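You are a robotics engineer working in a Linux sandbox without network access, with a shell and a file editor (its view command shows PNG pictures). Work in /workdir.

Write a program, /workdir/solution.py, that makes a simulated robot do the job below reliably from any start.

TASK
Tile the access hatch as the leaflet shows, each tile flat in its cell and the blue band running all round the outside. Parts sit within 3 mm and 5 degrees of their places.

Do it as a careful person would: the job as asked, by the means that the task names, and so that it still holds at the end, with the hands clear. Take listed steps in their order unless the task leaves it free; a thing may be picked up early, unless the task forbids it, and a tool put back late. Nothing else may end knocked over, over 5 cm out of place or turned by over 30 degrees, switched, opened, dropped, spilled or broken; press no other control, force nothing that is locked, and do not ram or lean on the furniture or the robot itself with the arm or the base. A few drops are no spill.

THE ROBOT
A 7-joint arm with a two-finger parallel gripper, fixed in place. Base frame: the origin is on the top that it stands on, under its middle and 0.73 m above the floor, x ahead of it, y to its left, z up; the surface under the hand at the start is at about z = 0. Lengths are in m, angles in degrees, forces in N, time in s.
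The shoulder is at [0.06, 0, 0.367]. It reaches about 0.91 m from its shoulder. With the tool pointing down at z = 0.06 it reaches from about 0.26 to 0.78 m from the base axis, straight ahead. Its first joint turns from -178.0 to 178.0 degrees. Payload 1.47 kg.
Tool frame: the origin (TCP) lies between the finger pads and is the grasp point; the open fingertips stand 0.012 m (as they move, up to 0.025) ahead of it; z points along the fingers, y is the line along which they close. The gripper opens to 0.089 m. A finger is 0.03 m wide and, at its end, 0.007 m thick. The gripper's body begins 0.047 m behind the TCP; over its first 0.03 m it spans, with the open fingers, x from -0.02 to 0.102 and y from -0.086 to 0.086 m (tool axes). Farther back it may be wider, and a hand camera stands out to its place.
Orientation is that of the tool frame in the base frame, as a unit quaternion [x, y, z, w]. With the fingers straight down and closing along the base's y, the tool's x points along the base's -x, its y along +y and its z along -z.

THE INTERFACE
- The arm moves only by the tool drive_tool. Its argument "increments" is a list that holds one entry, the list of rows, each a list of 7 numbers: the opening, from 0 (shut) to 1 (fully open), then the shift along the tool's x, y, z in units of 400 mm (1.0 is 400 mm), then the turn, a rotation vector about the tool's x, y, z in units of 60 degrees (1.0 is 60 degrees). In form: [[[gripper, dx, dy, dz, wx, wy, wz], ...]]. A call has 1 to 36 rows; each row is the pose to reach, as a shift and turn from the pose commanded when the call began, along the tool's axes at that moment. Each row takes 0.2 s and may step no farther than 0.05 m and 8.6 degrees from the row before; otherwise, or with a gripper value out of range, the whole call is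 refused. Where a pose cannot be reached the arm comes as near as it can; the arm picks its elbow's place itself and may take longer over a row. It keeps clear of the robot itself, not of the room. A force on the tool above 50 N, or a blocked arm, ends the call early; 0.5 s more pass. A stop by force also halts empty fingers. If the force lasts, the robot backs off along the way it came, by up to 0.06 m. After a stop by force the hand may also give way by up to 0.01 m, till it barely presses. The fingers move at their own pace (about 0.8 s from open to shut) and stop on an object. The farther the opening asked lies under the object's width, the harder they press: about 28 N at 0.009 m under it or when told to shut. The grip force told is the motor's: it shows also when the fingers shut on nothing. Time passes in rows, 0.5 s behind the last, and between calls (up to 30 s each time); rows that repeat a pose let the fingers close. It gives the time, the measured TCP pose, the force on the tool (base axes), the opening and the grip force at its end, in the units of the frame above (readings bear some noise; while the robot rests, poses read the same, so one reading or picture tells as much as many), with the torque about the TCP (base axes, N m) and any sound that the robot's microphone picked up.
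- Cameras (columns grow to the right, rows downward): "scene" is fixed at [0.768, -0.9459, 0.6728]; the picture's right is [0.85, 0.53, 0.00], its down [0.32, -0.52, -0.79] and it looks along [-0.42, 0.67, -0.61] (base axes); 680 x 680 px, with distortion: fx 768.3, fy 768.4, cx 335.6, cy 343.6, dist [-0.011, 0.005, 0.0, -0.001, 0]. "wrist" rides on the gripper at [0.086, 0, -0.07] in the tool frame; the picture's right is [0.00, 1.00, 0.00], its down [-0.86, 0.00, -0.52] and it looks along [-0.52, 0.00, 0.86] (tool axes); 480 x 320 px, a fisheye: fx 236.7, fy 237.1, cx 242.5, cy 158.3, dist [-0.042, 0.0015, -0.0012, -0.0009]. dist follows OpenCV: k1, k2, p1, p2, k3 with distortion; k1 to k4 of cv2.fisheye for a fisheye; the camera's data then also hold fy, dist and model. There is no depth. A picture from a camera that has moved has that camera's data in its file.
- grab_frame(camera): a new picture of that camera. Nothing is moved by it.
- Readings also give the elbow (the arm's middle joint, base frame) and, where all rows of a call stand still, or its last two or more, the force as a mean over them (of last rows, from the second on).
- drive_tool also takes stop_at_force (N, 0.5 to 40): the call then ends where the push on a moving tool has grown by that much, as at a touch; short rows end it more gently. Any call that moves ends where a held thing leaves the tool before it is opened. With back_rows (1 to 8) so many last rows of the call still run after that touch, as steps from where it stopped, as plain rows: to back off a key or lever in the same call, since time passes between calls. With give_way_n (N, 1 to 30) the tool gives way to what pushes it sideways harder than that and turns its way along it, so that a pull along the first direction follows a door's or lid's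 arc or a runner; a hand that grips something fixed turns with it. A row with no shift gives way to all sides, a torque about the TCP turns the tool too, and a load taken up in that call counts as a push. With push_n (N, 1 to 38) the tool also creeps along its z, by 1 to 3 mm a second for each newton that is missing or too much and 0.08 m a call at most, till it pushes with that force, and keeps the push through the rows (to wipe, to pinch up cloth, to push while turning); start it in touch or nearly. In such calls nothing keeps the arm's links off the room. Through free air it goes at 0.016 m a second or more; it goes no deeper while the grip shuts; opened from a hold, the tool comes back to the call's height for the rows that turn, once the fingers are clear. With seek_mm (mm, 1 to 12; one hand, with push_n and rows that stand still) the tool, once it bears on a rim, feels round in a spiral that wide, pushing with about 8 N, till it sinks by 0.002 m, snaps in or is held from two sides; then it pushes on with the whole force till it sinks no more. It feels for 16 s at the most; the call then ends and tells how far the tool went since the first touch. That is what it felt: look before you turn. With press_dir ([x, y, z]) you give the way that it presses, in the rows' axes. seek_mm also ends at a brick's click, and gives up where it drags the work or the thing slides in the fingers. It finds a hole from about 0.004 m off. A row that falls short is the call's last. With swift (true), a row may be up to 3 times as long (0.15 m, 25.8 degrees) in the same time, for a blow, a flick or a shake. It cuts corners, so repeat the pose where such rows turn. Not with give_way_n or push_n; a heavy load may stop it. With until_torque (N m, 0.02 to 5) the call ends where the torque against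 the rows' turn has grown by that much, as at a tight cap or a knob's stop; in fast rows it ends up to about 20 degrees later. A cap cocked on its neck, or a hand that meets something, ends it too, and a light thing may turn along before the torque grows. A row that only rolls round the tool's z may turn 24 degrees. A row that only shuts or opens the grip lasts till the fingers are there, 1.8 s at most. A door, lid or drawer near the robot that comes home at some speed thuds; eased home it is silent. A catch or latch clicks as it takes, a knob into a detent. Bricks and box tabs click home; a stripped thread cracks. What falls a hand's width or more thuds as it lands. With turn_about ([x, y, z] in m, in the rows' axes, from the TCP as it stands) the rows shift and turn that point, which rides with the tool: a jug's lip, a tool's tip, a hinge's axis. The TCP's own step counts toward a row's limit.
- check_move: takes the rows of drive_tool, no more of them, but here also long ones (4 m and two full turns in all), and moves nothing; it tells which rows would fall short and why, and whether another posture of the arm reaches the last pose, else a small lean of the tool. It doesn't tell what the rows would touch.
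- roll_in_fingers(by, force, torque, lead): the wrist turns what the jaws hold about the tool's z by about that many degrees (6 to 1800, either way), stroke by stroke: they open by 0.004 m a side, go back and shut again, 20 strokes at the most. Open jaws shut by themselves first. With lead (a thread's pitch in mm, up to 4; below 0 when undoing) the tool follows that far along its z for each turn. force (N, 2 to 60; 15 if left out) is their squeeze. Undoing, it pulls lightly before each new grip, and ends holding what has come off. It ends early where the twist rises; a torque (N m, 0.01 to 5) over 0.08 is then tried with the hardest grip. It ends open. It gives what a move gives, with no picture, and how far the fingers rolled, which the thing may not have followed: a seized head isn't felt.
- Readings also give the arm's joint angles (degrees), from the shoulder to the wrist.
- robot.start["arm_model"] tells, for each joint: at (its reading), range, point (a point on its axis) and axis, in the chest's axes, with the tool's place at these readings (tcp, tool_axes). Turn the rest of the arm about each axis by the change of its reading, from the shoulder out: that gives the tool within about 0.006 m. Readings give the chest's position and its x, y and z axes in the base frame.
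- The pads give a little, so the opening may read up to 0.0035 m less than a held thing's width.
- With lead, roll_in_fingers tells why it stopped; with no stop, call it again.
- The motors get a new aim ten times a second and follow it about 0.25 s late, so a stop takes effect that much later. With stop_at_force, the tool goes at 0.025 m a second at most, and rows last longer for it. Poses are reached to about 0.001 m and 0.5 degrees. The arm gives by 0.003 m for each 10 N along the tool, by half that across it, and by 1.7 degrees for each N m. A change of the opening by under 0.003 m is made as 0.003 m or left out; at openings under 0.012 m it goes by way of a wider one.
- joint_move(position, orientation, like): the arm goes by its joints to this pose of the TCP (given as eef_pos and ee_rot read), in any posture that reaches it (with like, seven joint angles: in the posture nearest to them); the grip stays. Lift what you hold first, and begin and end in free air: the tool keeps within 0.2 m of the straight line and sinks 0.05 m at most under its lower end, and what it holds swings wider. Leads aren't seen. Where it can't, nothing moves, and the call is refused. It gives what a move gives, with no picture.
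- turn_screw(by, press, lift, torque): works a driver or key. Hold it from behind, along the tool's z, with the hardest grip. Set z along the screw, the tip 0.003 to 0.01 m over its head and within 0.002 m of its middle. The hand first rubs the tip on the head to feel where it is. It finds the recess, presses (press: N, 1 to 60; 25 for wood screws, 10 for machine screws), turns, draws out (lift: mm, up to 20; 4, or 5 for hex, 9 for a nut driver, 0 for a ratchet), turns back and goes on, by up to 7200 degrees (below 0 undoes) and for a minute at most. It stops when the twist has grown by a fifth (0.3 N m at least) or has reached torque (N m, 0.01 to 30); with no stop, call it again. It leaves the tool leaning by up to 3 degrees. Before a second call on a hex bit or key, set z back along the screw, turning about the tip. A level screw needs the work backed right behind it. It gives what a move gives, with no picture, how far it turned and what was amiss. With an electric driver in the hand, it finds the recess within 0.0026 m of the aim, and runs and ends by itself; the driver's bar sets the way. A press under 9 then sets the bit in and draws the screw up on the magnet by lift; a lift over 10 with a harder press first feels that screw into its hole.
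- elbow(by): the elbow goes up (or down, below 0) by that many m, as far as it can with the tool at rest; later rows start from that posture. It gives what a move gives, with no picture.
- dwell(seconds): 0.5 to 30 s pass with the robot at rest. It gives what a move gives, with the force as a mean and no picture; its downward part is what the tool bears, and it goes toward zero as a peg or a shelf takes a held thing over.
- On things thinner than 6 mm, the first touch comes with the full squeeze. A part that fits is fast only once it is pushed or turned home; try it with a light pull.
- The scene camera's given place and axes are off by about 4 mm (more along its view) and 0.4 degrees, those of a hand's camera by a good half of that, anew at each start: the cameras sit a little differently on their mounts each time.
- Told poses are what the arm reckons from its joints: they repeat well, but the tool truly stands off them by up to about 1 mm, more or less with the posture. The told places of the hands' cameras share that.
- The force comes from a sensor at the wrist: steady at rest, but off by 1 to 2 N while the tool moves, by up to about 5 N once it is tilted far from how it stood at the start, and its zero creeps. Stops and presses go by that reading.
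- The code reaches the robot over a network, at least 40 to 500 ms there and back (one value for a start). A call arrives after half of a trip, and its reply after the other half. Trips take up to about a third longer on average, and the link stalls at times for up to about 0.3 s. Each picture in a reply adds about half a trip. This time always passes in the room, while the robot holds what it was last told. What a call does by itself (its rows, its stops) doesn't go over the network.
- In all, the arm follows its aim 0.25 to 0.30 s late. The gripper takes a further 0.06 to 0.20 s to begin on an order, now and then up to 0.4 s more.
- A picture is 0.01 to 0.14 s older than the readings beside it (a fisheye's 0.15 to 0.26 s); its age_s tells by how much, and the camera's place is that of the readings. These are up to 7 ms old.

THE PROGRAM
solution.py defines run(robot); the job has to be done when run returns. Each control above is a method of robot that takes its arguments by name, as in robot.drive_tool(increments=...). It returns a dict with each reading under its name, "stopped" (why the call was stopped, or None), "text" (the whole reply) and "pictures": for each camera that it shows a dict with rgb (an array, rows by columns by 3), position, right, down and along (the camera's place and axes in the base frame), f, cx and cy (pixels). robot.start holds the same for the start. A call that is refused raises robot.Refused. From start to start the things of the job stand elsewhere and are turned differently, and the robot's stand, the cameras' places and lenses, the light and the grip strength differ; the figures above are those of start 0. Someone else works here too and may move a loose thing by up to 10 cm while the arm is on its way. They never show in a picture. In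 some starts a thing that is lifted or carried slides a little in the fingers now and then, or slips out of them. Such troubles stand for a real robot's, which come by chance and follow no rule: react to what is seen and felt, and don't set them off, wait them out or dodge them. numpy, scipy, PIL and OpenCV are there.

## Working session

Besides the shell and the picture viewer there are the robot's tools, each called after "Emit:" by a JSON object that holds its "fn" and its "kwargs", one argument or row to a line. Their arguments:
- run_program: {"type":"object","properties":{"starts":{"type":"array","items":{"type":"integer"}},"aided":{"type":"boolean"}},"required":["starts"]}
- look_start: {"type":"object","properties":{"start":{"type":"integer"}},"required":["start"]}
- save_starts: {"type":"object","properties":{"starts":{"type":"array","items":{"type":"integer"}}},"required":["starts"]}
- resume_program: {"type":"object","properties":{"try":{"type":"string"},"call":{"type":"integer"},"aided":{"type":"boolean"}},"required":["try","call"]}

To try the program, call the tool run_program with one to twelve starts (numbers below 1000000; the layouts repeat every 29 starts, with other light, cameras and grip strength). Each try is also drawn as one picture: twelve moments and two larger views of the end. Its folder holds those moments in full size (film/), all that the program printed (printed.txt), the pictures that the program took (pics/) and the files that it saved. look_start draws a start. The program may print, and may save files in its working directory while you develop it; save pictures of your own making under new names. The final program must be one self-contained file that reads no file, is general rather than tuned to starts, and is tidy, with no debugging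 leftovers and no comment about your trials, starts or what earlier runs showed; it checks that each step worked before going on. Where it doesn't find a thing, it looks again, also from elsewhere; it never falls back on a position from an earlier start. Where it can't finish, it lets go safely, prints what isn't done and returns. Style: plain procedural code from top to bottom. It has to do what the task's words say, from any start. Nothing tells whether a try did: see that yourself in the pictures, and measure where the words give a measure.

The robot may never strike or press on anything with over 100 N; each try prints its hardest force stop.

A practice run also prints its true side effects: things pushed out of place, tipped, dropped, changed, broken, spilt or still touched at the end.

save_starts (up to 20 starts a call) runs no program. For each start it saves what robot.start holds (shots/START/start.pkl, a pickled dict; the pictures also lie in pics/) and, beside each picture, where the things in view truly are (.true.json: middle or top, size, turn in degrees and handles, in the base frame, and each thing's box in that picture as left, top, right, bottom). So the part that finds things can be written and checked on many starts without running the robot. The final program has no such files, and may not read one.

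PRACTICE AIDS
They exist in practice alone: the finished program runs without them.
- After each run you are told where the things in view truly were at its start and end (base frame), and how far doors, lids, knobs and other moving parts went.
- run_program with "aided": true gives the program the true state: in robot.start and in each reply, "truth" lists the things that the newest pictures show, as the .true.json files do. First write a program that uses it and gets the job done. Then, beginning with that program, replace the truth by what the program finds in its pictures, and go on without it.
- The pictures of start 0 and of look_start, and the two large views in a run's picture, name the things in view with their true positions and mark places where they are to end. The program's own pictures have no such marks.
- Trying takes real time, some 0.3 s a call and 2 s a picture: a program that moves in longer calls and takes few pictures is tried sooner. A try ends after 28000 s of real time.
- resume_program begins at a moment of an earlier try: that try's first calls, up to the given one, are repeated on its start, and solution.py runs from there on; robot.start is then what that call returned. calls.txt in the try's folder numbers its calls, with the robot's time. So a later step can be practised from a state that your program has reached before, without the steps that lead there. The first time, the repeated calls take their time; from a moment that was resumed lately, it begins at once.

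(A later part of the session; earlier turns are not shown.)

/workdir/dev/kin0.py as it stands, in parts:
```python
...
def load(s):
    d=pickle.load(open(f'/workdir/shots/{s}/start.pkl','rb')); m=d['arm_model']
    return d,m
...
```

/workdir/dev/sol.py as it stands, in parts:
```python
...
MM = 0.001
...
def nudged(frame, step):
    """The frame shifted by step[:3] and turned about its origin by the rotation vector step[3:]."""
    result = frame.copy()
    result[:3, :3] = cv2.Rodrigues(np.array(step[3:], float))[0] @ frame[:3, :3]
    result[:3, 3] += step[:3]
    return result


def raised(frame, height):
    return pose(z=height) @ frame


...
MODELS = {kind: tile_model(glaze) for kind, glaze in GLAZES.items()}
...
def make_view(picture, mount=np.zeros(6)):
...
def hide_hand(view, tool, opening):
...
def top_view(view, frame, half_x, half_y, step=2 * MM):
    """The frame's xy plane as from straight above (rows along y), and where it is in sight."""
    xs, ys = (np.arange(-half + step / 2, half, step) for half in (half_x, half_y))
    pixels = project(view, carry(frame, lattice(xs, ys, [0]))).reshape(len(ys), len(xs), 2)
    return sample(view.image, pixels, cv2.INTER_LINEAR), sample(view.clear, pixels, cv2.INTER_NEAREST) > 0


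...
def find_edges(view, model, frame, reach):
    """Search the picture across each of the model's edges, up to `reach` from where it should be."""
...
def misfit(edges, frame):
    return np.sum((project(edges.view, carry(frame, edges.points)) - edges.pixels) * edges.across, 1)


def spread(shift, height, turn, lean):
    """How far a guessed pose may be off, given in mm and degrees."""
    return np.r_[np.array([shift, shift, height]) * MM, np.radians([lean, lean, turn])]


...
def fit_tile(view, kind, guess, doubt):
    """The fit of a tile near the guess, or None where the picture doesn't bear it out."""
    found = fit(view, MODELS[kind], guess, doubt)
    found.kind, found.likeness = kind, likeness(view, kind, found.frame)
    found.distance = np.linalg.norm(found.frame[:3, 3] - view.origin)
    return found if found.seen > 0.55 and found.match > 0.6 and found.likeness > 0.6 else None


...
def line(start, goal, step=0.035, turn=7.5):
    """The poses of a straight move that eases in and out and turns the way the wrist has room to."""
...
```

View /workdir/start0/pics/000_scene.png

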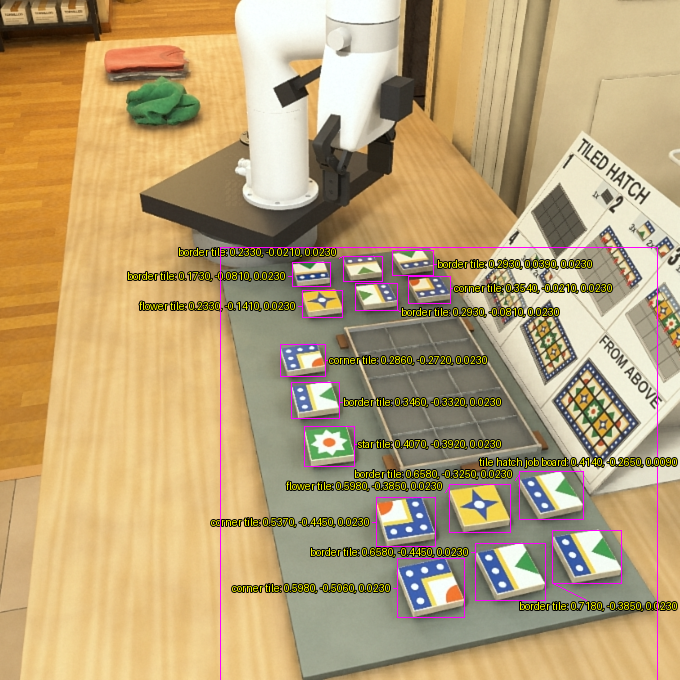

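View /workdir/runs/010_start2/film.png

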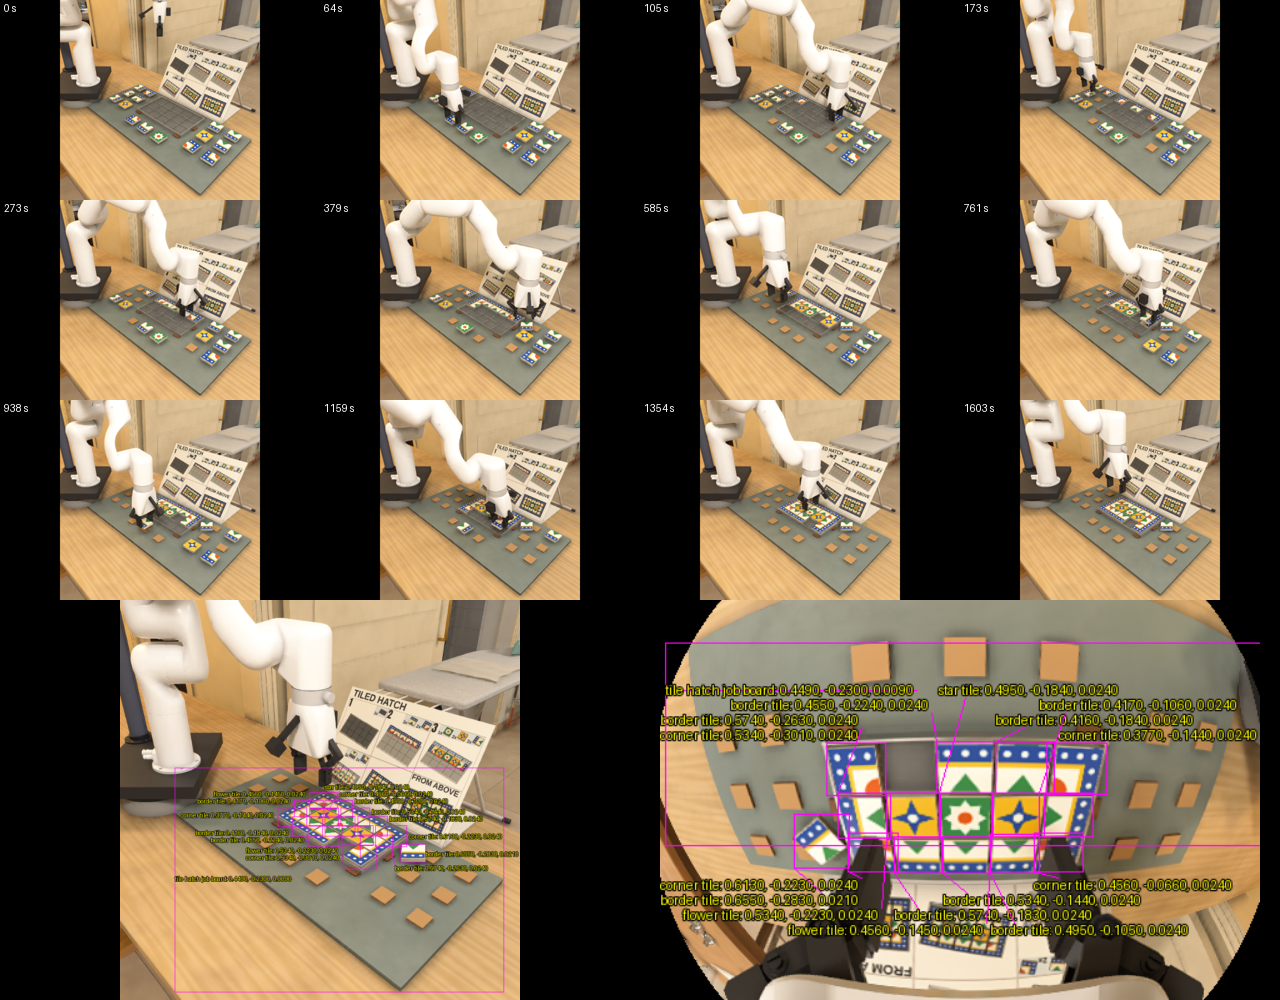

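```bash
cd /workdir; grep -n "STOPPED" -B6 -A12 runs/010_start2/log.txt | cut -c1-420 | sed -n 1,150p
```

```text
63-[  77  135.0] examine border (-0.1 55.8 0.0 | 0.1 t0.0) exact True off [-0.11  0.57] 
64-[  77  135.0] lay True (0, 1, 'border', 0) SEATED
65- 
66-[  80  139.3] fit_tile    border match 1.00 like 0.92 seen 1.00 [-0.67  0.04 -0.31] [ 0.54  0.14 -0.42] 
67-[  80  139.3] examine border (-299.8 -20.4 -1.0 | 89.8 t0.0) exact True 
68-[  82  143.7] creep    True err [0.88 0.88 0.05] [-0.34 -0.39 -0.32] F [0.4, 0.0, 0.2] 
69:[  84  146.9]   STOPPED stopped in row 6: the held thing left the tool; the commanded pose is now the measured one
70-[  84  146.9] follow FAILED [ 0.2  0.8 -0.3] [-0.15 -0.55  0.11][0.6, 0.9, -8.9, 177.9, -37.9, 0.4, -14.8] 
71-[  84  146.9] take RAISED Mishap('a tile slipped out')
72-[  86  150.1] let_go done 
73-[  89  153.6] fit_kit    match 1.00 marks 3 [ 0.47  0.13 -0.4 ] [-0.16 -0.04  0.01] 
74-[  89  153.6] follow_hatch (496.1 -184.6 28.3 | -45.1 t0.2) 
75-[  89  153.6] search_tiles 15 cpu 2.1
76-[  92  162.3] fit_kit    match 1.00 marks 3 [-0.52 -0.17  0.4 ] [-0.07 -0.17  0.03] 
77-[  92  162.3] follow_hatch (495.1 -184.9 29.1 | -45.0 t0.2) 
78-[  92  162.3] search_tiles 13 cpu 2.1
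79-[  92  162.3] survey 2 views b!(-0.1 -159.7 -1.0 | 179.2 t0.0) b!(-0.1 55.8 0.0 | 0.1 t0.0) s(82.7 -159.6 4.8 | -2.5 t0.8) c!(-110.6 55.4 0.0 | 0.1 t0.0) c!(111.2 55.6 0.0 | -90.0 t0.0) b!(215.0 65.1 -1.0 | -178.1 t0.0) c!(-214.6 64.8 -1.0 | -89.9 t0.0) f!(-214.6 -104.8 -1.0 | 179.9 t0.0) f!(215.0 -19.8 -1.0 | 177.8 t0.0) b(297.0 65.1 1.4 | 178.2 t1.2) c(296.7 -105.1 0.6 | 91.7 t0.3) b(-299.4 64.7 -0.4 | -87.4 t1.
80-[  95  168.4] fit_tile    star match 1.00 like 0.87 seen 1.00 [ 1.41 -2.49 -4.58] [ 0.48 -0.12 -0.04] 
81-[  95  168.4] examine star (84.7 -160.3 -1.0 | -2.5 t0.0) exact True 
--
95-[ 112  195.7] lay True (-1, 1, 'border', 0) SEATED
96- 
97-[ 115  199.8] fit_tile    border match 1.00 like 0.98 seen 1.00 [-1.09  0.8  -0.5 ] [-2.05 -1.11  0.06] 
98-[ 115  199.8] examine border (-300.7 64.6 -1.0 | -87.2 t0.0) exact True 
99-[ 117  204.3] creep    True err [0.25 0.24 0.05] [0.16 0.2  0.14] F [0.0, -0.1, 0.0] 
100-[ 119  207.8] take True border turn 0 lean 0 depth 5.0 w 52.1 F 27.8 q [50.5, 8.9, -26.9, 165.1, 30.5, 8.2, 125.7] 
101:[ 121  210.4]   STOPPED stopped in row 11: the held thing left the tool; the commanded pose is now the measured one
102-[ 121  210.4] follow FAILED [-60.73  64.41  -0.2 ] [  0.3   -0.14 -21.81][2.8, 29.3, -16.2, 127.7, 18.8, 25.3, 38.2] 
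103-[ 121  210.4] lay RAISED Mishap('the arm was stopped on its way')
104-[ 123  213.4] let_go done 
105-[ 126  217.9] fit_kit    match 0.83 marks 4 [-0.36  0.31 -0.2 ] [-0.29  0.01 -0.06] 
106-[ 126  217.9] follow_hatch (495.2 -184.5 28.5 | -45.1 t0.3) 
107-[ 126  217.9] search_tiles 12 cpu 2.2
108-[ 129  226.8] fit_kit    match 0.87 marks 4 [-0.54 -0.34  0.44] [-0.06 -0.14  0.09] 
109-[ 129  226.8] follow_hatch (495.1 -185.1 29.2 | -45.0 t0.2) 
110-[ 129  226.8] search_tiles 12 cpu 2.2
111-[ 129  226.8] survey 2 views b!(-0.1 -159.7 -1.0 | 179.2 t0.0) b!(-0.1 55.8 0.0 | 0.1 t0.0) b(-84.9 55.7 8.8 | -35.7 t1.3) s!(84.7 -160.3 -1.0 | -2.5 t0.0) c!(111.2 55.6 0.0 | -90.0 t0.0) b!(215.0 65.1 -1.0 | -178.1 t0.0) c!(-214.6 64.8 -1.0 | -89.9 t0.0) f!(-214.6 -104.8 -1.0 | 179.9 t0.0) f!(215.0 -19.8 -1.0 | 177.8 t0.0) b(297.2 65.3 0.9 | 178.2 t1.1) c(297.6 -105.1 -0.2 | 91.7 t0.2) b(-299.2 -104.4 -0.5 | -91
112-[ 132  232.1] fit_tile    border match 1.00 like 0.99 seen 1.00 [-0.26  0.81  0.81] [-0.25 -1.56 -0.24] 
113-[ 132  232.1] fit_kit    match 0.72 marks 4 [-0.71  0.77 -0.17] [-0.1   0.07  0.  ] 
--
148-[ 178  302.9] examine border (-110.2 -0.1 0.0 | 90.0 t0.0) exact True off [ 0.24 -0.09] 
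149-[ 178  302.9] lay True (-2, 0, 'border', 90) SEATED
150- 
151-[ 181  306.6] fit_tile    border match 1.00 like 0.99 seen 1.00 [-0.17  1.25  0.16] [ 0.44 -0.18  0.17] 
152-[ 181  306.6] examine border (214.0 65.9 -1.0 | -178.0 t0.0) exact True 
153-[ 183  311.1] creep    True err [ 0.42 -0.44 -0.15] [ 0.2  -0.16  0.08] F [0.4, 0.2, -0.1] 
154:[ 185  314.0]   STOPPED stopped in row 6: the held thing left the tool; the commanded pose is now the measured one
155-[ 185  314.0] follow FAILED [ 0.5 -0.3  0.4] [-0.   -0.    0.11][-15.0, 68.0, -19.0, 55.0, 20.7, 59.7, 100.0] 
156-[ 185  314.0] take RAISED Mishap('a tile slipped out')
157-[ 187  317.0] let_go done 
158-[ 190  323.3] fit_kit    match 1.00 marks 6 [-0.39  0.45 -0.22] [-0.17  0.   -0.03] 
159-[ 190  323.3] follow_hatch (495.2 -184.3 28.5 | -45.1 t0.2) 
160-[ 190  323.3] search_tiles 15 cpu 2.5
161-[ 193  332.6] fit_kit    match 1.00 marks 6 [-0.38 -0.23  0.28] [-0.03 -0.06  0.02] 
162-[ 193  332.6] follow_hatch (495.2 -185.0 29.0 | -45.1 t0.1) 
163-[ 193  332.6] search_tiles 13 cpu 2.2
164-[ 193  332.6] survey 2 views b!(-0.1 55.8 0.0 | 0.1 t0.0) b!(55.5 55.9 0.0 | 0.2 t0.0) b!(-55.8 55.4 0.0 | 0.0 t0.0) s(82.4 -159.9 5.6 | -2.5 t1.1) c!(111.2 55.6 0.0 | -90.0 t0.0) c!(-110.6 55.4 0.0 | 0.1 t0.0) b!(-110.2 -0.1 0.0 | 90.0 t0.0) b(212.5 65.1 1.2 | -178.2 t0.9) c!(-214.6 64.8 -1.0 | -89.9 t0.0) f!(-214.6 -104.8 -1.0 | 179.9 t0.0) f!(215.0 -19.8 -1.0 | 177.8 t0.0) b(297.3 65.2 1.2 | 178.3 t1.3) c(297.
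165-[ 196  338.8] fit_tile    star match 1.00 like 0.88 seen 1.00 [ 1.98 -2.54 -5.08] [ 0.54  0.21 -0.03] 
166-[ 196  338.8] examine star (85.6 -160.3 0.5 | -2.5 t0.6) exact False 
--
175-[ 211  361.9] examine border (213.9 65.0 -1.0 | -178.2 t0.0) exact True 
176-[ 211  361.9] take False border turn 180 lean 0 depth 5.0 w 66.1 F 0.0 q [-26.8, 67.2, 4.2, 54.2, -4.3, 59.6, 20.3] 
177-[ 214  366.1] fit_tile    border match 1.00 like 0.98 seen 1.00 [0.33 0.52 0.21] [0.83 0.19 0.27] 
178-[ 214  366.1] examine border (213.8 65.7 -1.0 | -178.2 t0.0) exact True 
179-[ 216  370.5] creep    True err [ 0.19  0.21 -0.05] [-0.06 -0.15  0.24] F [0.4, 0.2, -0.3] 
180-[ 218  373.7] take True border turn 90 lean 0 depth 3.0 w 52.1 F 27.4 q [-18.2, 66.5, -12.0, 56.2, 12.9, 58.1, 103.2] 
181:[ 220  375.6]   STOPPED stopped in row 7: the held thing left the tool; the commanded pose is now the measured one
182-[ 220  375.6] follow FAILED [ 65.95 -13.85   0.  ] [ -0.31  -0.05 -47.92][-23.1, 52.8, -3.2, 81.2, 3.4, 46.0, 65.4] 
183-[ 220  375.6] lay RAISED Mishap('the arm was stopped on its way')
184-[ 222  378.7] let_go done 
185-[ 225  383.9] fit_kit    match 1.00 marks 6 [-0.23  0.33 -0.2 ] [-0.14 -0.01 -0.04] 
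186-[ 225  383.9] follow_hatch (495.4 -184.4 28.5 | -45.1 t0.1) 
187-[ 225  383.9] search_tiles 15 cpu 2.2
188-[ 228  392.8] fit_kit    match 1.00 marks 6 [-0.36 -0.42  0.56] [ 0.02 -0.13  0.06] 
189-[ 228  392.8] follow_hatch (495.2 -185.2 29.3 | -45.0 t0.1) 
190-[ 228  392.8] search_tiles 13 cpu 2.5
191-[ 228  392.8] survey 2 views s(-1.1 -160.0 3.7 | -0.2 t0.2) b!(-0.1 55.8 0.0 | 0.1 t0.0) b!(55.5 55.9 0.0 | 0.2 t0.0) b!(-55.8 55.4 0.0 | 0.0 t0.0) c!(111.2 55.6 0.0 | -90.0 t0.0) c!(-110.6 55.4 0.0 | 0.1 t0.0) b!(-110.2 -0.1 0.0 | 90.0 t0.0) b(180.7 43.3 -1.2 | -147.8 t7.6) c!(-214.6 64.8 -1.0 | -89.9 t0.0) f!(-214.6 -104.8 -1.0 | 179.9 t0.0) f!(215.0 -19.8 -1.0 | 177.8 t0.0) b(297.1 65.1 1.4 | 178.2 t1.2) c(297
192-[ 231  399.7] fit_tile    border match 1.00 like 0.94 seen 1.00 [-2.02  0.13 -0.79] [-0.15 -0.88 -0.3 ] 
193-[ 231  399.7] examine border (-300.4 -106.0 -1.0 | -91.5 t0.0) exact True 
--
241-[ 294  501.1] lay True (-1, 0, 'flower', 0) SEATED
242- 
243-[ 297  504.4] fit_tile    flower match 1.00 like 0.93 seen 1.00 [-0.88  0.63 -0.57] [-0.46 -0.27  0.06] 
244-[ 297  504.4] examine flower (214.3 -20.0 -1.0 | 177.9 t0.0) exact True 
245-[ 299  508.8] creep    True err [ 0.09  0.11 -0.55] [ 0.05  0.11 -0.07] F [0.9, 0.0, 0.4] 
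246-[ 301  512.0] take True flower turn 180 lean 0 depth 3.0 w 52.1 F 28.1 q [-20.6, 61.0, -17.2, 68.2, 18.8, 53.5, 6.7] 
247:[ 303  513.8]   STOPPED stopped in row 7: the held thing left the tool; the commanded pose is now the measured one
248-[ 303  513.8] follow FAILED [ 5.54 -7.66 -0.4 ] [-0.19 -0.17 -0.39][-8.5, 37.4, -17.3, 112.8, 19.7, 32.4, 6.3] 
249-[ 303  513.8] lay RAISED Mishap('the arm was stopped on its way')
250-[ 305  516.6] let_go done 
251-[ 308  520.7] fit_kit    match 0.92 marks 9 [-0.35  0.37 -0.33] [-0.15 -0.02 -0.03] 
252-[ 308  520.7] follow_hatch (495.2 -184.4 28.4 | -45.1 t0.2) 
253-[ 308  520.7] search_tiles 13 cpu 2.5
254-[ 311  529.9] fit_kit    match 0.89 marks 9 [-0.24  0.    0.11] [ 0.01 -0.02  0.05] 
255-[ 311  529.9] follow_hatch (495.3 -184.8 28.9 | -45.0 t0.0) 
256-[ 311  529.9] search_tiles 12 cpu 2.5
257-[ 314  539.0] fit_kit    match 0.92 marks 9 [ 0.01  0.14 -0.19] [-0.1  -0.25 -0.03] 
258-[ 314  539.0] follow_hatch (495.6 -184.6 28.6 | -45.1 t0.3) 
259-[ 314  539.0] search_tiles 11 cpu 2.1
--
508-[ 611 1017.1] park done
509- 
510-[ 614 1018.9] fit_tile    border match 0.89 like 0.76 seen 1.00 [-0.1   0.06  0.36] [-0.03  0.17  0.07] 
511-[ 614 1018.9] examine border (1.5 -160.3 -1.0 | -179.7 t0.0) exact True 
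512-[ 616 1023.5] creep    True err [ 0.17 -0.35  0.25] [-0.17  0.19  0.11] F [0.2, -0.3, -0.2] 
513-[ 618 1026.7] take True border turn 180 lean 0 depth 5.0 w 52.1 F 27.6 q [-32.9, 25.0, -8.7, 134.3, 9.5, 21.3, -5.0] 
514:[ 620 1029.9]   STOPPED stopped in row 13: the held thing left the tool; the commanded pose is now the measured one
515-[ 620 1029.9] follow FAILED [-7.71 -2.03 -0.  ] [-0.27  0.09 -3.7 ][-35.8, 41.6, 9.0, 103.3, -11.0, 35.6, -61.5] 
516-[ 620 1029.9] lay RAISED Mishap('the arm was stopped on its way')
517-[ 622 1032.7] let_go done 
518-[ 625 1035.2] fit_kit    match 1.00 marks 8 [-0.05  0.18 -0.06] [-0.13 -0.08 -0.02] 
519-[ 625 1035.2] follow_hatch (495.5 -184.6 28.7 | -45.1 t0.1) 
520-[ 625 1035.2] search_tiles 13 cpu 2.7
521-[ 628 1044.6] fit_kit    match 1.00 marks 8 [-0.49 -0.05  0.24] [-0.06 -0.12 -0.02] 
522-[ 628 1044.6] follow_hatch (495.1 -184.8 29.0 | -45.1 t0.1) 
523-[ 628 1044.6] search_tiles 12 cpu 2.5
524-[ 631 1053.7] fit_kit    match 0.99 marks 8 [ 0.11 -0.1   0.19] [-0.18 -0.19  0.01] 
525-[ 631 1053.7] follow_hatch (495.7 -184.9 28.9 | -45.1 t0.3) 
526-[ 631 1053.7] search_tiles 13 cpu 2.3
--
615-[ 738 1224.4] park done
616- 
617-[ 741 1226.6] fit_tile    border match 1.00 like 0.91 seen 1.00 [-0.03 -0.13  0.31] [-0.31 -0.57 -0.19] 
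618-[ 741 1226.6] examine border (214.4 -105.6 -1.0 | 179.7 t0.0) exact True 
619-[ 743 1231.0] creep    True err [-0.17  0.12 -0.35] [ 0.11 -0.04  0.09] F [0.2, -0.4, -0.5] 
620-[ 745 1234.2] take True border turn 180 lean 0 depth 3.0 w 52.1 F 28.0 q [-40.1, 55.9, 1.8, 75.4, -1.8, 48.7, 7.4] 
621:[ 747 1236.9]   STOPPED stopped in row 11: the held thing left the tool; the commanded pose is now the measured one
622-[ 747 1236.9] follow FAILED [ 0.54  0.05 -0.4 ] [-0.11  0.04 -0.29][-29.4, 20.1, 1.8, 142.5, -1.8, 17.2, 19.2] 
623-[ 747 1236.9] lay RAISED Mishap('the arm was stopped on its way')
624-[ 749 1239.7] let_go done 
625-[ 752 1243.8] fit_kit    match 0.86 marks 12 [-0.33  0.08 -0.14] [-0.13 -0.08 -0.06] 
626-[ 752 1243.8] follow_hatch (495.3 -184.7 28.6 | -45.1 t0.2) 
627-[ 752 1243.8] search_tiles 13 cpu 2.4
628-[ 755 1252.8] fit_kit    match 0.95 marks 12 [-0.15  0.04 -0.41] [-0.02 -0.22 -0.06] 
629-[ 755 1252.8] follow_hatch (495.4 -184.7 28.3 | -45.1 t0.2) 
630-[ 755 1252.8] search_tiles 12 cpu 2.4
631-[ 755 1252.8] survey 2 views b!(-0.1 55.8 0.0 | 0.1 t0.0) b!(55.5 55.9 0.0 | 0.2 t0.0) b!(-55.7 55.3 0.0 | 0.1 t0.0) s!(0.6 -0.0 0.0 | 0.0 t0.0) b(-19.9 -60.1 8.3 | -179.5 t1.8) f!(55.4 0.2 0.0 | 0.3 t0.0) f!(-55.2 0.0 0.0 | -179.0 t0.0) c!(111.2 55.6 0.0 | -90.0 t0.0) c!(-110.6 55.4 0.0 | 0.1 t0.0) b(112.1 0.6 -0.4 | -89.5 t2.8) b!(-110.2 -0.1 0.0 | 90.0 t0.0) c!(110.6 -55.4 0.0 | -179.9 t0.0) c!(-111.5 -55.5 0.
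632-[ 758 1259.5] fit_tile    border match 1.00 like 0.96 seen 1.00 [-1.54 -0.7   1.61] [-1.56  0.   -0.5 ] 
633-[ 758 1259.5] fit_kit    match 0.89 marks 10 [-1.    0.18 -0.2 ] [-0.04 -0.21 -0.14] 
```

```bash
cd /workdir; cat > /tmp/a.py <<'E'
import sys,pickle,glob,json,numpy as np,cv2
sys.path.insert(0,'/workdir/dev')
from sol import *
st=pickle.load(open('shots/0/start.pkl','rb'))
for j in st['arm_model']['joints'] if 'joints' in st['arm_model'] else st['arm_model']: print(j)
for f in glob.glob('shots/0/**/*scene*.true.json',recursive=True)+glob.glob('pics/*scene*.true.json')[:1]:
    d=json.load(open(f))
    for t in (d if isinstance(d,list) else d.get('things',d)):
        if 'tile' not in str(t.get('name','')) or 'board' in str(t.get('name','')): print(t)
    break
ims=[]
for f in sorted(glob.glob('runs/010_start0/v*.pkl'))[1:7]:
    d=pickle.load(open(f,'rb'))
    last=pickle.load(open(sorted(glob.glob('runs/010_start0/v*.pkl'))[9],'rb'))
    v=make_view(d['pic'],last['mount'])
    im,_=top_view(v,raised(last['hatch'],-0.009),0.19,0.13,0.0006)
    im=np.clip(im,0,255).astype(np.uint8)[::-1].copy()
    for x in (-160,-150,-140,-130,-120,-110,-100,100,110,120,130,140,150,160): cv2.line(im,(int((x+190)/0.6),0),(int((x+190)/0.6),25),(255,0,0),1)
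    for y in (-110,-100,-90,-80,-70,-60,-50,50,60,70,80,90,100,110): cv2.line(im,(0,int((130-y)/0.6)),(25,int((130-y)/0.6)),(255,0,0),1)
    ims.append(im)
cv2.imwrite('/tmp/a.png',np.vstack([np.hstack(ims[i:i+2]) for i in (0,2,4)])[:,:,::-1])
E
python /tmp/a.py; sed -n '/\[  7[5-9] /,/\[  83 /p' runs/010_start1/log.txt | cut -c1-250 | head -30
```

```text
at
range
point
axis
slides
tcp
tool_axes
{'name': 'tile hatch job board', 'centre': [0.414, -0.265, 0.009], 'size': [0.72, 0.36, 0.018], 'yaw': -45.0, 'tilt': 0, 'foot_top_z': [0.0, 0.018], 'box': [220, 247, 657, 683]}
[  77  152.4] fit_tile    border match 1.00 like 0.92 seen 1.00 [ 0.2   1.03 -0.37] [ 0.34 -0.14 -0.09] 
[  77  152.4] fit_kit    match 0.91 marks 2 [ 0.32  0.41 -0.03] [ 0.02  0.04 -0.11] 
[  77  152.4] examine border (-0.4 55.9 0.0 | 0.1 t0.0) exact True off [-0.38  0.75] 
[  77  152.4] lay True (0, 1, 'border', 0) SEATED
 
[  80  157.3] fit_tile    border match 1.00 like 0.92 seen 1.00 [ 0.44  0.86 -0.75] [ 0.56  0.11 -0.42] 
[  80  157.3] examine border (-300.0 -18.7 -1.0 | 89.7 t0.0) exact True 
[  81  158.8] follow FAILED [-0.31 -1.51 15.15] [-0.04  0.11  0.29][-32.9, -2.1, 12.4, 181.2, 20.5, 1.1, -86.3] 
[  81  158.8] take RAISED Mishap("something is in the fingers' way")
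[  82  160.0] follow FAILED [ 0.1  0.2 -9.5] [ 0.15 -0.06 -0.  ][-31.0, -2.5, 10.9, 181.2, 22.1, 1.5, -87.5] 
[  83  161.1] let_go done 
```

View /tmp/a.png

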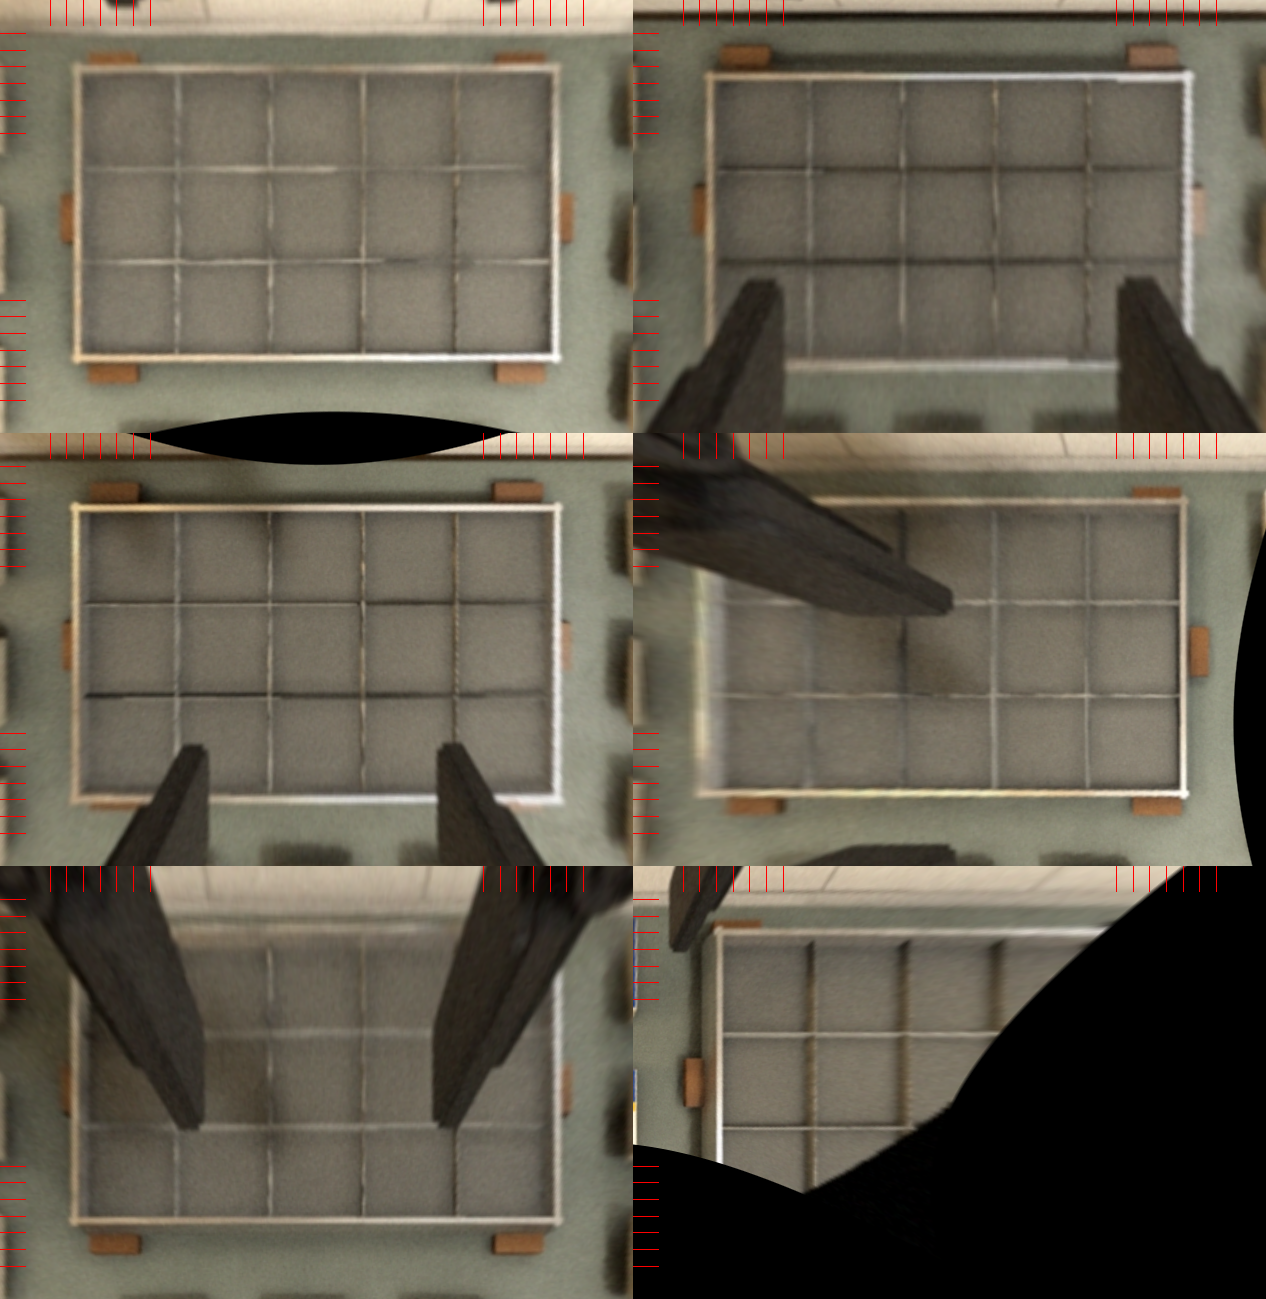

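```bash
cd /workdir; sed -n '/\[ 21[0-9] /p;/\[ 22[0-9] /p;/\[ 23[0-9] /p' runs/010_start1/log.txt | cut -c1-220 | head -40; sed -n 210,222p runs/010_start1/calls.txt | cut -c1-200; python - <<'E'
import pickle
st=pickle.load(open('/workdir/shots/0/start.pkl','rb'))
print(st['arm_model']['range'])
E
grep -h " take True" runs/010_start*/log.txt | awk -F'q ' '{print $2}' | sort -t, -k4 -n | (head -12; echo; tail -8)
```

```text
[ 212  389.6] fit_tile    flower match 1.00 like 0.91 seen 1.00 [ 0.51  0.19 -0.24] [-0.08 -0.12 -0.05] 
[ 212  389.6] fit_kit    match 1.00 marks 6 [ 0.15  0.85 -0.38] [ 0.01  0.01 -0.07] 
[ 212  389.6] examine flower (-54.6 -0.3 0.0 | -180.0 t0.0) exact True off [ 0.62 -0.28] 
[ 212  389.6] lay True (-1, 0, 'flower', 0) SEATED
[ 215  393.5] fit_tile    flower match 1.00 like 0.93 seen 1.00 [-0.47 -0.41  0.17] [ 0.01 -0.01  0.02] 
[ 215  393.5] examine flower (214.5 -20.5 -1.0 | 177.9 t0.0) exact True 
[ 217  398.3] creep    True err [ 0.23 -0.95 -0.35] [-0.12  0.3  -0.14] F [0.1, -0.4, -0.3] 
[ 218  399.8] follow FAILED [ 1.23 -2.35  4.75] [-0.26 -0.01 -0.04][-28.1, 76.4, -29.6, 45.8, 32.1, 63.6, -4.3] 
[ 218  399.8] take RAISED Mishap('the fingers missed a tile')
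[ 220  403.3] let_go done 
[ 223  407.8] fit_kit    match 0.98 marks 9 [ 0.01  0.6  -0.02] [-0.11 -0.02  0.01] 
[ 223  407.8] follow_hatch (459.8 -289.8 29.7 | -44.7 t0.1) 
[ 223  407.8] search_tiles 14 cpu 2.6
[ 226  417.5] fit_kit    match 1.00 marks 9 [-0.13  0.38 -0.1 ] [ 0.04 -0.06 -0.05] 
[ 226  417.5] follow_hatch (459.6 -290.1 29.6 | -44.8 t0.1) 
[ 226  417.5] search_tiles 13 cpu 2.5
[ 226  417.5] survey 2 views b!(-0.4 55.9 0.0 | 0.1 t0.0) b!(-55.9 54.7 0.0 | 0.2 t0.0) b!(55.0 55.2 0.0 | -0.1 t0.0) s!(-0.4 -0.2 0.0 | 90.4 t0.0) c(-84.6 -159.7 -1.0 | 91.0 t0.1) f!(-54.6 -0.3 0.0 | -180.0 t0.0) c!(111
[ 229  424.6] fit_tile    flower match 1.00 like 0.92 seen 1.00 [-0.33 -0.91 -0.41] [-0.44 -0.48  0.06] 
[ 229  424.6] examine flower (215.9 -18.7 -1.0 | -2.0 t0.0) exact True 
[ 231  429.7] creep    True err [-0.61  0.01 -0.25] [ 0.35  0.22 -0.15] F [0.0, -0.1, -0.2] 
[ 233  433.2] take True flower turn 0 lean 0 depth 3.0 w 52.0 F 27.6 q [-30.0, 71.3, -22.2, 49.4, 23.5, 62.8, -1.8] 
[ 236  435.9] fit_tile    flower match 1.00 like 0.82 seen 1.00 [-0.44 -0.84 -0.08] [0.17 0.33 0.17] 
[ 236  435.9] fit_kit    match 0.94 marks 7 [-0.05  0.16 -0.05] [ 0.12 -0.06 -0.03] 
[ 236  435.9] line_up tips in tile (-0.8 0.8 -2.9 | -0.3 t0.4) 
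[ 238  440.6] creep    True err [-0.5   0.61  0.11] [ 0.09 -0.12  0.18] F [0.1, 0.1, -0.7] 
[ 239  444.1] creep    False err [-0.3   0.91  5.41] [ 0.14 -0.01  0.33] F [0.0, -0.1, 0.5] 
210 388.3 s drive_tool
211 389.6 s drive_tool
212 389.9 s grab_frame
213 390.3 s check_move
214 393.5 s drive_tool
215 393.7 s grab_frame
216 395.6 s drive_tool
217 398.3 s drive_tool
218 399.8 s drive_tool
219 401.8 s drive_tool
220 403.3 s drive_tool
221 403.6 s check_move
222 407.8 s drive_tool
[[-175.0, 175.0], [-116.0, 118.0], [-175.0, 175.0], [-3.0, 181.0], [-175.0, 175.0], [-95.0, 178.0], [-175.0, 175.0]]
[-37.8, 73.9, 2.9, 42.4, 8.0, 63.1, -87.5] 
[-33.5, 73.5, 2.4, 45.3, -4.9, 51.5, 12.9] 
[-31.7, 75.9, -19.8, 47.4, 25.9, 39.7, -8.0] 
[-31.3, 71.5, -19.9, 48.4, 20.9, 62.8, -2.9] 
[-40.0, 74.7, -15.5, 48.9, 23.7, 38.8, -14.8] 
[-31.5, 70.9, -19.9, 49.3, 21.8, 62.4, -4.5] 
[-30.0, 71.3, -22.2, 49.4, 23.5, 62.8, -1.8] 
[-45.2, 68.6, -4.1, 51.7, 4.3, 59.8, -1.9] 
[-32.5, 69.9, -7.8, 52.5, 7.9, 48.1, 3.7] 
[-22.4, 71.4, -5.4, 53.4, -4.7, 37.2, 26.8] 
[-38.2, 68.1, -2.0, 55.3, 1.5, 46.6, 3.4] 
[-18.2, 66.5, -12.0, 56.2, 12.9, 58.1, 103.2] 
```

```bash
cd /workdir; grep -n "survey" runs/010_start2/log.txt | sed -n 6,8p | cut -c1-900; grep "line_up" runs/010_start2/log.txt | awk '{print $7,$8,$9,$11,$12}' | tr '\n' ';' 
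```

```text
282:[ 335  582.5] survey 10 views f(118.8 -5.6 3.1 | -3.0 t0.3) b(299.4 -19.5 -0.6 | -178.1 t1.8) b!(-0.1 55.8 0.0 | 0.1 t0.0) b(182.1 43.0 -2.5 | -147.6 t7.3) f!(-55.2 0.0 0.0 | -179.0 t0.0) c!(-214.6 64.8 -1.0 | -89.9 t0.0) c!(-110.6 55.4 0.0 | 0.1 t0.0) c!(111.2 55.6 0.0 | -90.0 t0.0) b!(-55.8 55.4 0.0 | 0.0 t0.0) b!(55.5 55.9 0.0 | 0.2 t0.0) b!(-110.2 -0.1 0.0 | 90.0 t0.0) c(299.5 -104.2 -0.2 | 92.0 t0.4) s!(0.3 0.0 0.0 | 90.0 t0.0) b(299.1 65.4 -1.8 | 178.3 t1.1) cpu 24.4
527:[ 631 1053.7] survey 3 views b!(-0.1 55.8 0.0 | 0.1 t0.0) b(-55.2 55.6 2.2 | 0.3 t1.9) b!(55.5 55.9 0.0 | 0.2 t0.0) b(181.9 42.8 -3.2 | -147.5 t7.4) c!(111.2 55.6 0.0 | -90.0 t0.0) s(0.4 1.0 2.9 | -0.1 t0.9) b(111.6 0.3 -0.6 | -90.7 t1.8) f!(-55.2 0.0 0.0 | -179.0 t0.0) c!(-110.6 55.4 0.0 | 0.1 t0.0) b(297.9 64.9 1.0 | 178.3 t1.6) b(93.0 -34.9 3.2 | -108.7 t10.4) b!(-110.2 -0.1 0.0 | 90.0 t0.0) f!(214.8 -101.6 -1.0 | 0.3 t0.0) c!(-214.6 64.8 -1.0 | -89.9 t0.0) c(298.0 -104.6 -0.2 | 91.8 t0.1) cpu 7.7
631:[ 755 1252.8] survey 2 views b!(-0.1 55.8 0.0 | 0.1 t0.0) b!(55.5 55.9 0.0 | 0.2 t0.0) b!(-55.7 55.3 0.0 | 0.1 t0.0) s!(0.6 -0.0 0.0 | 0.0 t0.0) b(-19.9 -60.1 8.3 | -179.5 t1.8) f!(55.4 0.2 0.0 | 0.3 t0.0) f!(-55.2 0.0 0.0 | -179.0 t0.0) c!(111.2 55.6 0.0 | -90.0 t0.0) c!(-110.6 55.4 0.0 | 0.1 t0.0) b(112.1 0.6 -0.4 | -89.5 t2.8) b!(-110.2 -0.1 0.0 | 90.0 t0.0) c!(110.6 -55.4 0.0 | -179.9 t0.0) c!(-111.5 -55.5 0.0 | 89.8 t0.0) b(180.1 43.6 -0.4 | -147.9 t7.6) b!(0.3 -55.8 0.0 | 179.7 t0.0) cpu 5.0
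tile (-0.5 0.5 | 0.2;tile (-0.9 -0.0 | 90.2;tile (-0.3 0.6 | 0.2;tile (-1.6 0.5 | 0.2;tile (-0.2 0.7 | 0.3;tile (-1.1 0.5 | -179.8;tile (0.5 -0.9 | -179.9;tile (1.6 0.7 | 0.1;tile (-0.5 -0.8 | -179.7;tile (-0.7 -0.9 | -179.8;tile (-0.8 -0.9 | -179.8;tile (-0.8 -0.8 | -179.7;tile (-0.4 -0.8 | -179.7;tile (-0.8 -0.8 | -179.7;tile (-0.7 -0.9 | -179.8;tile (-1.2 -0.8 | -179.8;tile (-1.3 -0.9 | -179.7;tile (-1.2 -1.1 | -179.8;tile (-1.1 -0.7 | -179.6;tile (-1.0 -1.0 | -179.6;tile (-1.0 -1.0 | -179.7;tile (-0.2 -0.8 | -179.7;tile (-0.0 -1.1 | -179.7;tile (0.1 -1.1 | -179.9;tile (-0.6 -1.0 | -179.8;tile (-0.8 -0.7 | -179.8;tile (-0.7 -1.0 | -179.7;tile (-1.7 -1.0 | -179.5;tile (-2.0 -0.9 | -179.7;tile (-1.9 -1.0 | -179.7;tile (-1.7 -0.8 | -179.8;tile (-1.8 -0.7 | -179.7;tile (-1.7 -0.9 | -179.7;tile (-1.4 -1.0 | -179.7;tile (-1.6 -0.9 | -179.7;tile (-1.5 -0.9 | -179.7;tile (0.3 0.8 | -0.0;tile (0.9 1.1 | 0.1;tile (1.0 -1.0 | -90.0;tile (0.2 0.4 | 90.4;tile (-0.3 -0.8 | -179.6;
```

```bash
cd /workdir; cat > /tmp/b.py <<'E'
import sys,pickle,glob,json,numpy as np,cv2
sys.path.insert(0,'/workdir/dev')
import sol
from sol import *
np.set_printoptions(precision=2,suppress=True,linewidth=200)
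def fitb(view, model, guess, doubt, bd):
    step = np.zeros(7)
    doubt=np.r_[doubt,bd]
    reach = max(1.5 * doubt[0], 2 * MM)
    for share in (1.0, 0.7, 0.4, 0.2, 0.1):
        edges = find_edges(view, model, nudged(guess, step[:6]), max(share * reach, MM))
        if len(edges.points) < 15: return None
        idx=[np.argmin(np.abs(model.points-p).sum(1)) for p in edges.points]
        br=np.sign(model.change[idx].sum(1))
        def mf(s): return misfit(edges, nudged(guess, s[:6]))+s[6]*br
        for _ in range(3):
            error = mf(step)
            slopes = np.stack([mf(step + d) - error for d in np.eye(7) * 1e-5], 1) / 1e-5
            weight = 2 * edges.weight / (1 + (error / max(0.3, 1.5 * np.median(np.abs(error)))) ** 2)
            normal = slopes.T @ (slopes * weight[:, None]) + np.diag(doubt ** -2.0)
            step = step - np.linalg.solve(normal, slopes.T @ (weight * error) + step / doubt ** 2)
    return step
for run in ('010_start0','010_start1','010_start2'):
    res={}
    fs=sorted(glob.glob(f'runs/{run}/v*.pkl'))
    for f in fs[10::max(1,len(fs)//30)]:
        d=pickle.load(open(f,'rb'))
        v=make_view(d['pic'],d['mount']); hide_hand(v,d['tool'],d['width'])
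        if d['width']<0.055: continue
        vl=make_view(d['pic'],d['mount']); vl.clear=v.clear; vl.image=((vl.image/255)**2.2*255).astype(np.float32)
        for t in d['tiles']:
            if not t['exact']: continue
            g=d['hatch']@t['frame']
            r=fit_tile(v,t['kind'],g,spread(4,5,5,4))
            if r is None or r.match<0.9 or r.seen<0.9: continue
            a=fitb(v,MODELS[t['kind']],g,spread(4,5,5,4),1e-4); b=fitb(v,MODELS[t['kind']],g,spread(4,5,5,4),0.3); c=fitb(vl,MODELS[t['kind']],g,spread(4,5,5,4),1e-4)
            if c is None: continue
            res.setdefault((t['kind'],int(r.distance>0.17)+int(r.distance>0.26)),[]).append([a[2]*1e3,b[2]*1e3,c[2]*1e3,b[6]])
    print(run)
    for k in sorted(res): x=np.array(res[k]); print('  ',k,len(x),'mean',x.mean(0),'std',x.std(0))
E
python /tmp/b.py
```

```text
010_start0
   ('border', 0) 7 mean [-0.17 -0.14 -1.13  0.01] std [0.28 0.24 0.42 0.03]
   ('border', 1) 7 mean [-0.02 -0.02 -0.68  0.01] std [0.43 0.51 0.81 0.07]
   ('border', 2) 10 mean [ 0.37  0.24 -0.58 -0.04] std [0.71 0.82 0.75 0.07]
   ('corner', 0) 5 mean [ 0.09  0.   -0.63 -0.05] std [0.22 0.17 0.21 0.04]
   ('corner', 1) 2 mean [ 0.23  0.01 -0.98 -0.09] std [0.14 0.14 0.14 0.02]
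   ('corner', 2) 3 mean [-0.16 -0.36 -2.93 -0.09] std [0.41 0.34 2.22 0.07]
   ('flower', 0) 2 mean [-0.39 -0.1   1.93 -0.04] std [0.09 0.22 0.75 0.05]
   ('flower', 1) 2 mean [ 0.15  0.16  1.21 -0.02] std [0.15 0.16 0.29 0.01]
   ('flower', 2) 4 mean [0.2  0.04 2.11 0.1 ] std [0.2  0.22 1.66 0.07]
   ('star', 0) 2 mean [ 0.17 -0.17 -1.17 -0.07] std [0.2  0.06 0.27 0.02]
   ('star', 1) 1 mean [ 0.41 -0.09 -1.88 -0.09] std [0. 0. 0. 0.]
   ('star', 2) 1 mean [ 2.33 -0.53 -1.51 -0.23] std [0. 0. 0. 0.]
010_start1
   ('border', 0) 10 mean [-0.3  -0.19 -0.83  0.06] std [0.28 0.28 0.4  0.03]
   ('border', 1) 25 mean [ 0.37  0.14 -1.33 -0.03] std [0.5  0.52 0.81 0.05]
   ('border', 2) 73 mean [-0.12 -0.11 -0.79  0.  ] std [0.63 0.62 0.86 0.04]
   ('corner', 0) 4 mean [-0.25 -0.25 -0.79  0.  ] std [0.15 0.1  0.2  0.05]
   ('corner', 1) 1 mean [ 0.14  0.05 -1.25 -0.04] std [0. 0. 0. 0.]
   ('corner', 2) 33 mean [ 0.21 -0.01 -2.12 -0.04] std [0.53 0.52 1.06 0.05]
   ('flower', 0) 1 mean [-0.88 -0.6   0.97 -0.06] std [0. 0. 0. 0.]
   ('flower', 1) 4 mean [ 0.1   0.08  1.19 -0.  ] std [0.33 0.32 0.42 0.01]
   ('flower', 2) 29 mean [-0.04 -0.12  3.85  0.03] std [0.5  0.45 1.34 0.05]
   ('star', 0) 1 mean [-0.64 -0.41 -2.17  0.06] std [0. 0. 0. 0.]
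   ('star', 1) 2 mean [ 0.09 -0.37 -1.43 -0.07] std [0.11 0.5  0.02 0.06]
   ('star', 2) 14 mean [ 1.21 -0.32 -1.89 -0.12] std [0.63 0.46 0.91 0.03]
010_start2
   ('border', 0) 7 mean [-0.33 -0.26 -0.86  0.01] std [0.23 0.3  0.29 0.06]
   ('border', 1) 23 mean [ 0.76 -0.06 -0.64 -0.08] std [0.67 0.36 0.54 0.08]
   ('border', 2) 41 mean [-0.22 -0.33 -0.99 -0.02] std [0.65 0.67 0.96 0.07]
   ('corner', 0) 5 mean [-0.17 -0.31 -0.92 -0.04] std [0.11 0.06 0.43 0.07]
   ('corner', 1) 2 mean [-0.56 -0.59 -1.3  -0.05] std [0.26 0.09 0.82 0.1 ]
   ('corner', 2) 33 mean [ 0.2  -0.41 -1.53 -0.11] std [0.56 0.48 1.02 0.06]
   ('flower', 1) 7 mean [-0.36 -0.08  0.14 -0.12] std [0.19 0.24 0.28 0.06]
   ('flower', 2) 12 mean [-0.56 -0.19  1.45 -0.02] std [1.01 0.46 0.69 0.08]
   ('star', 0) 1 mean [-0.15 -0.18 -1.48 -0.01] std [0. 0. 0. 0.]
   ('star', 1) 6 mean [ 1.19 -0.5   0.05 -0.25] std [0.66 0.23 0.8  0.09]
   ('star', 2) 9 mean [ 2.29 -0.57 -0.95 -0.21] std [0.86 0.36 1.19 0.06]
```

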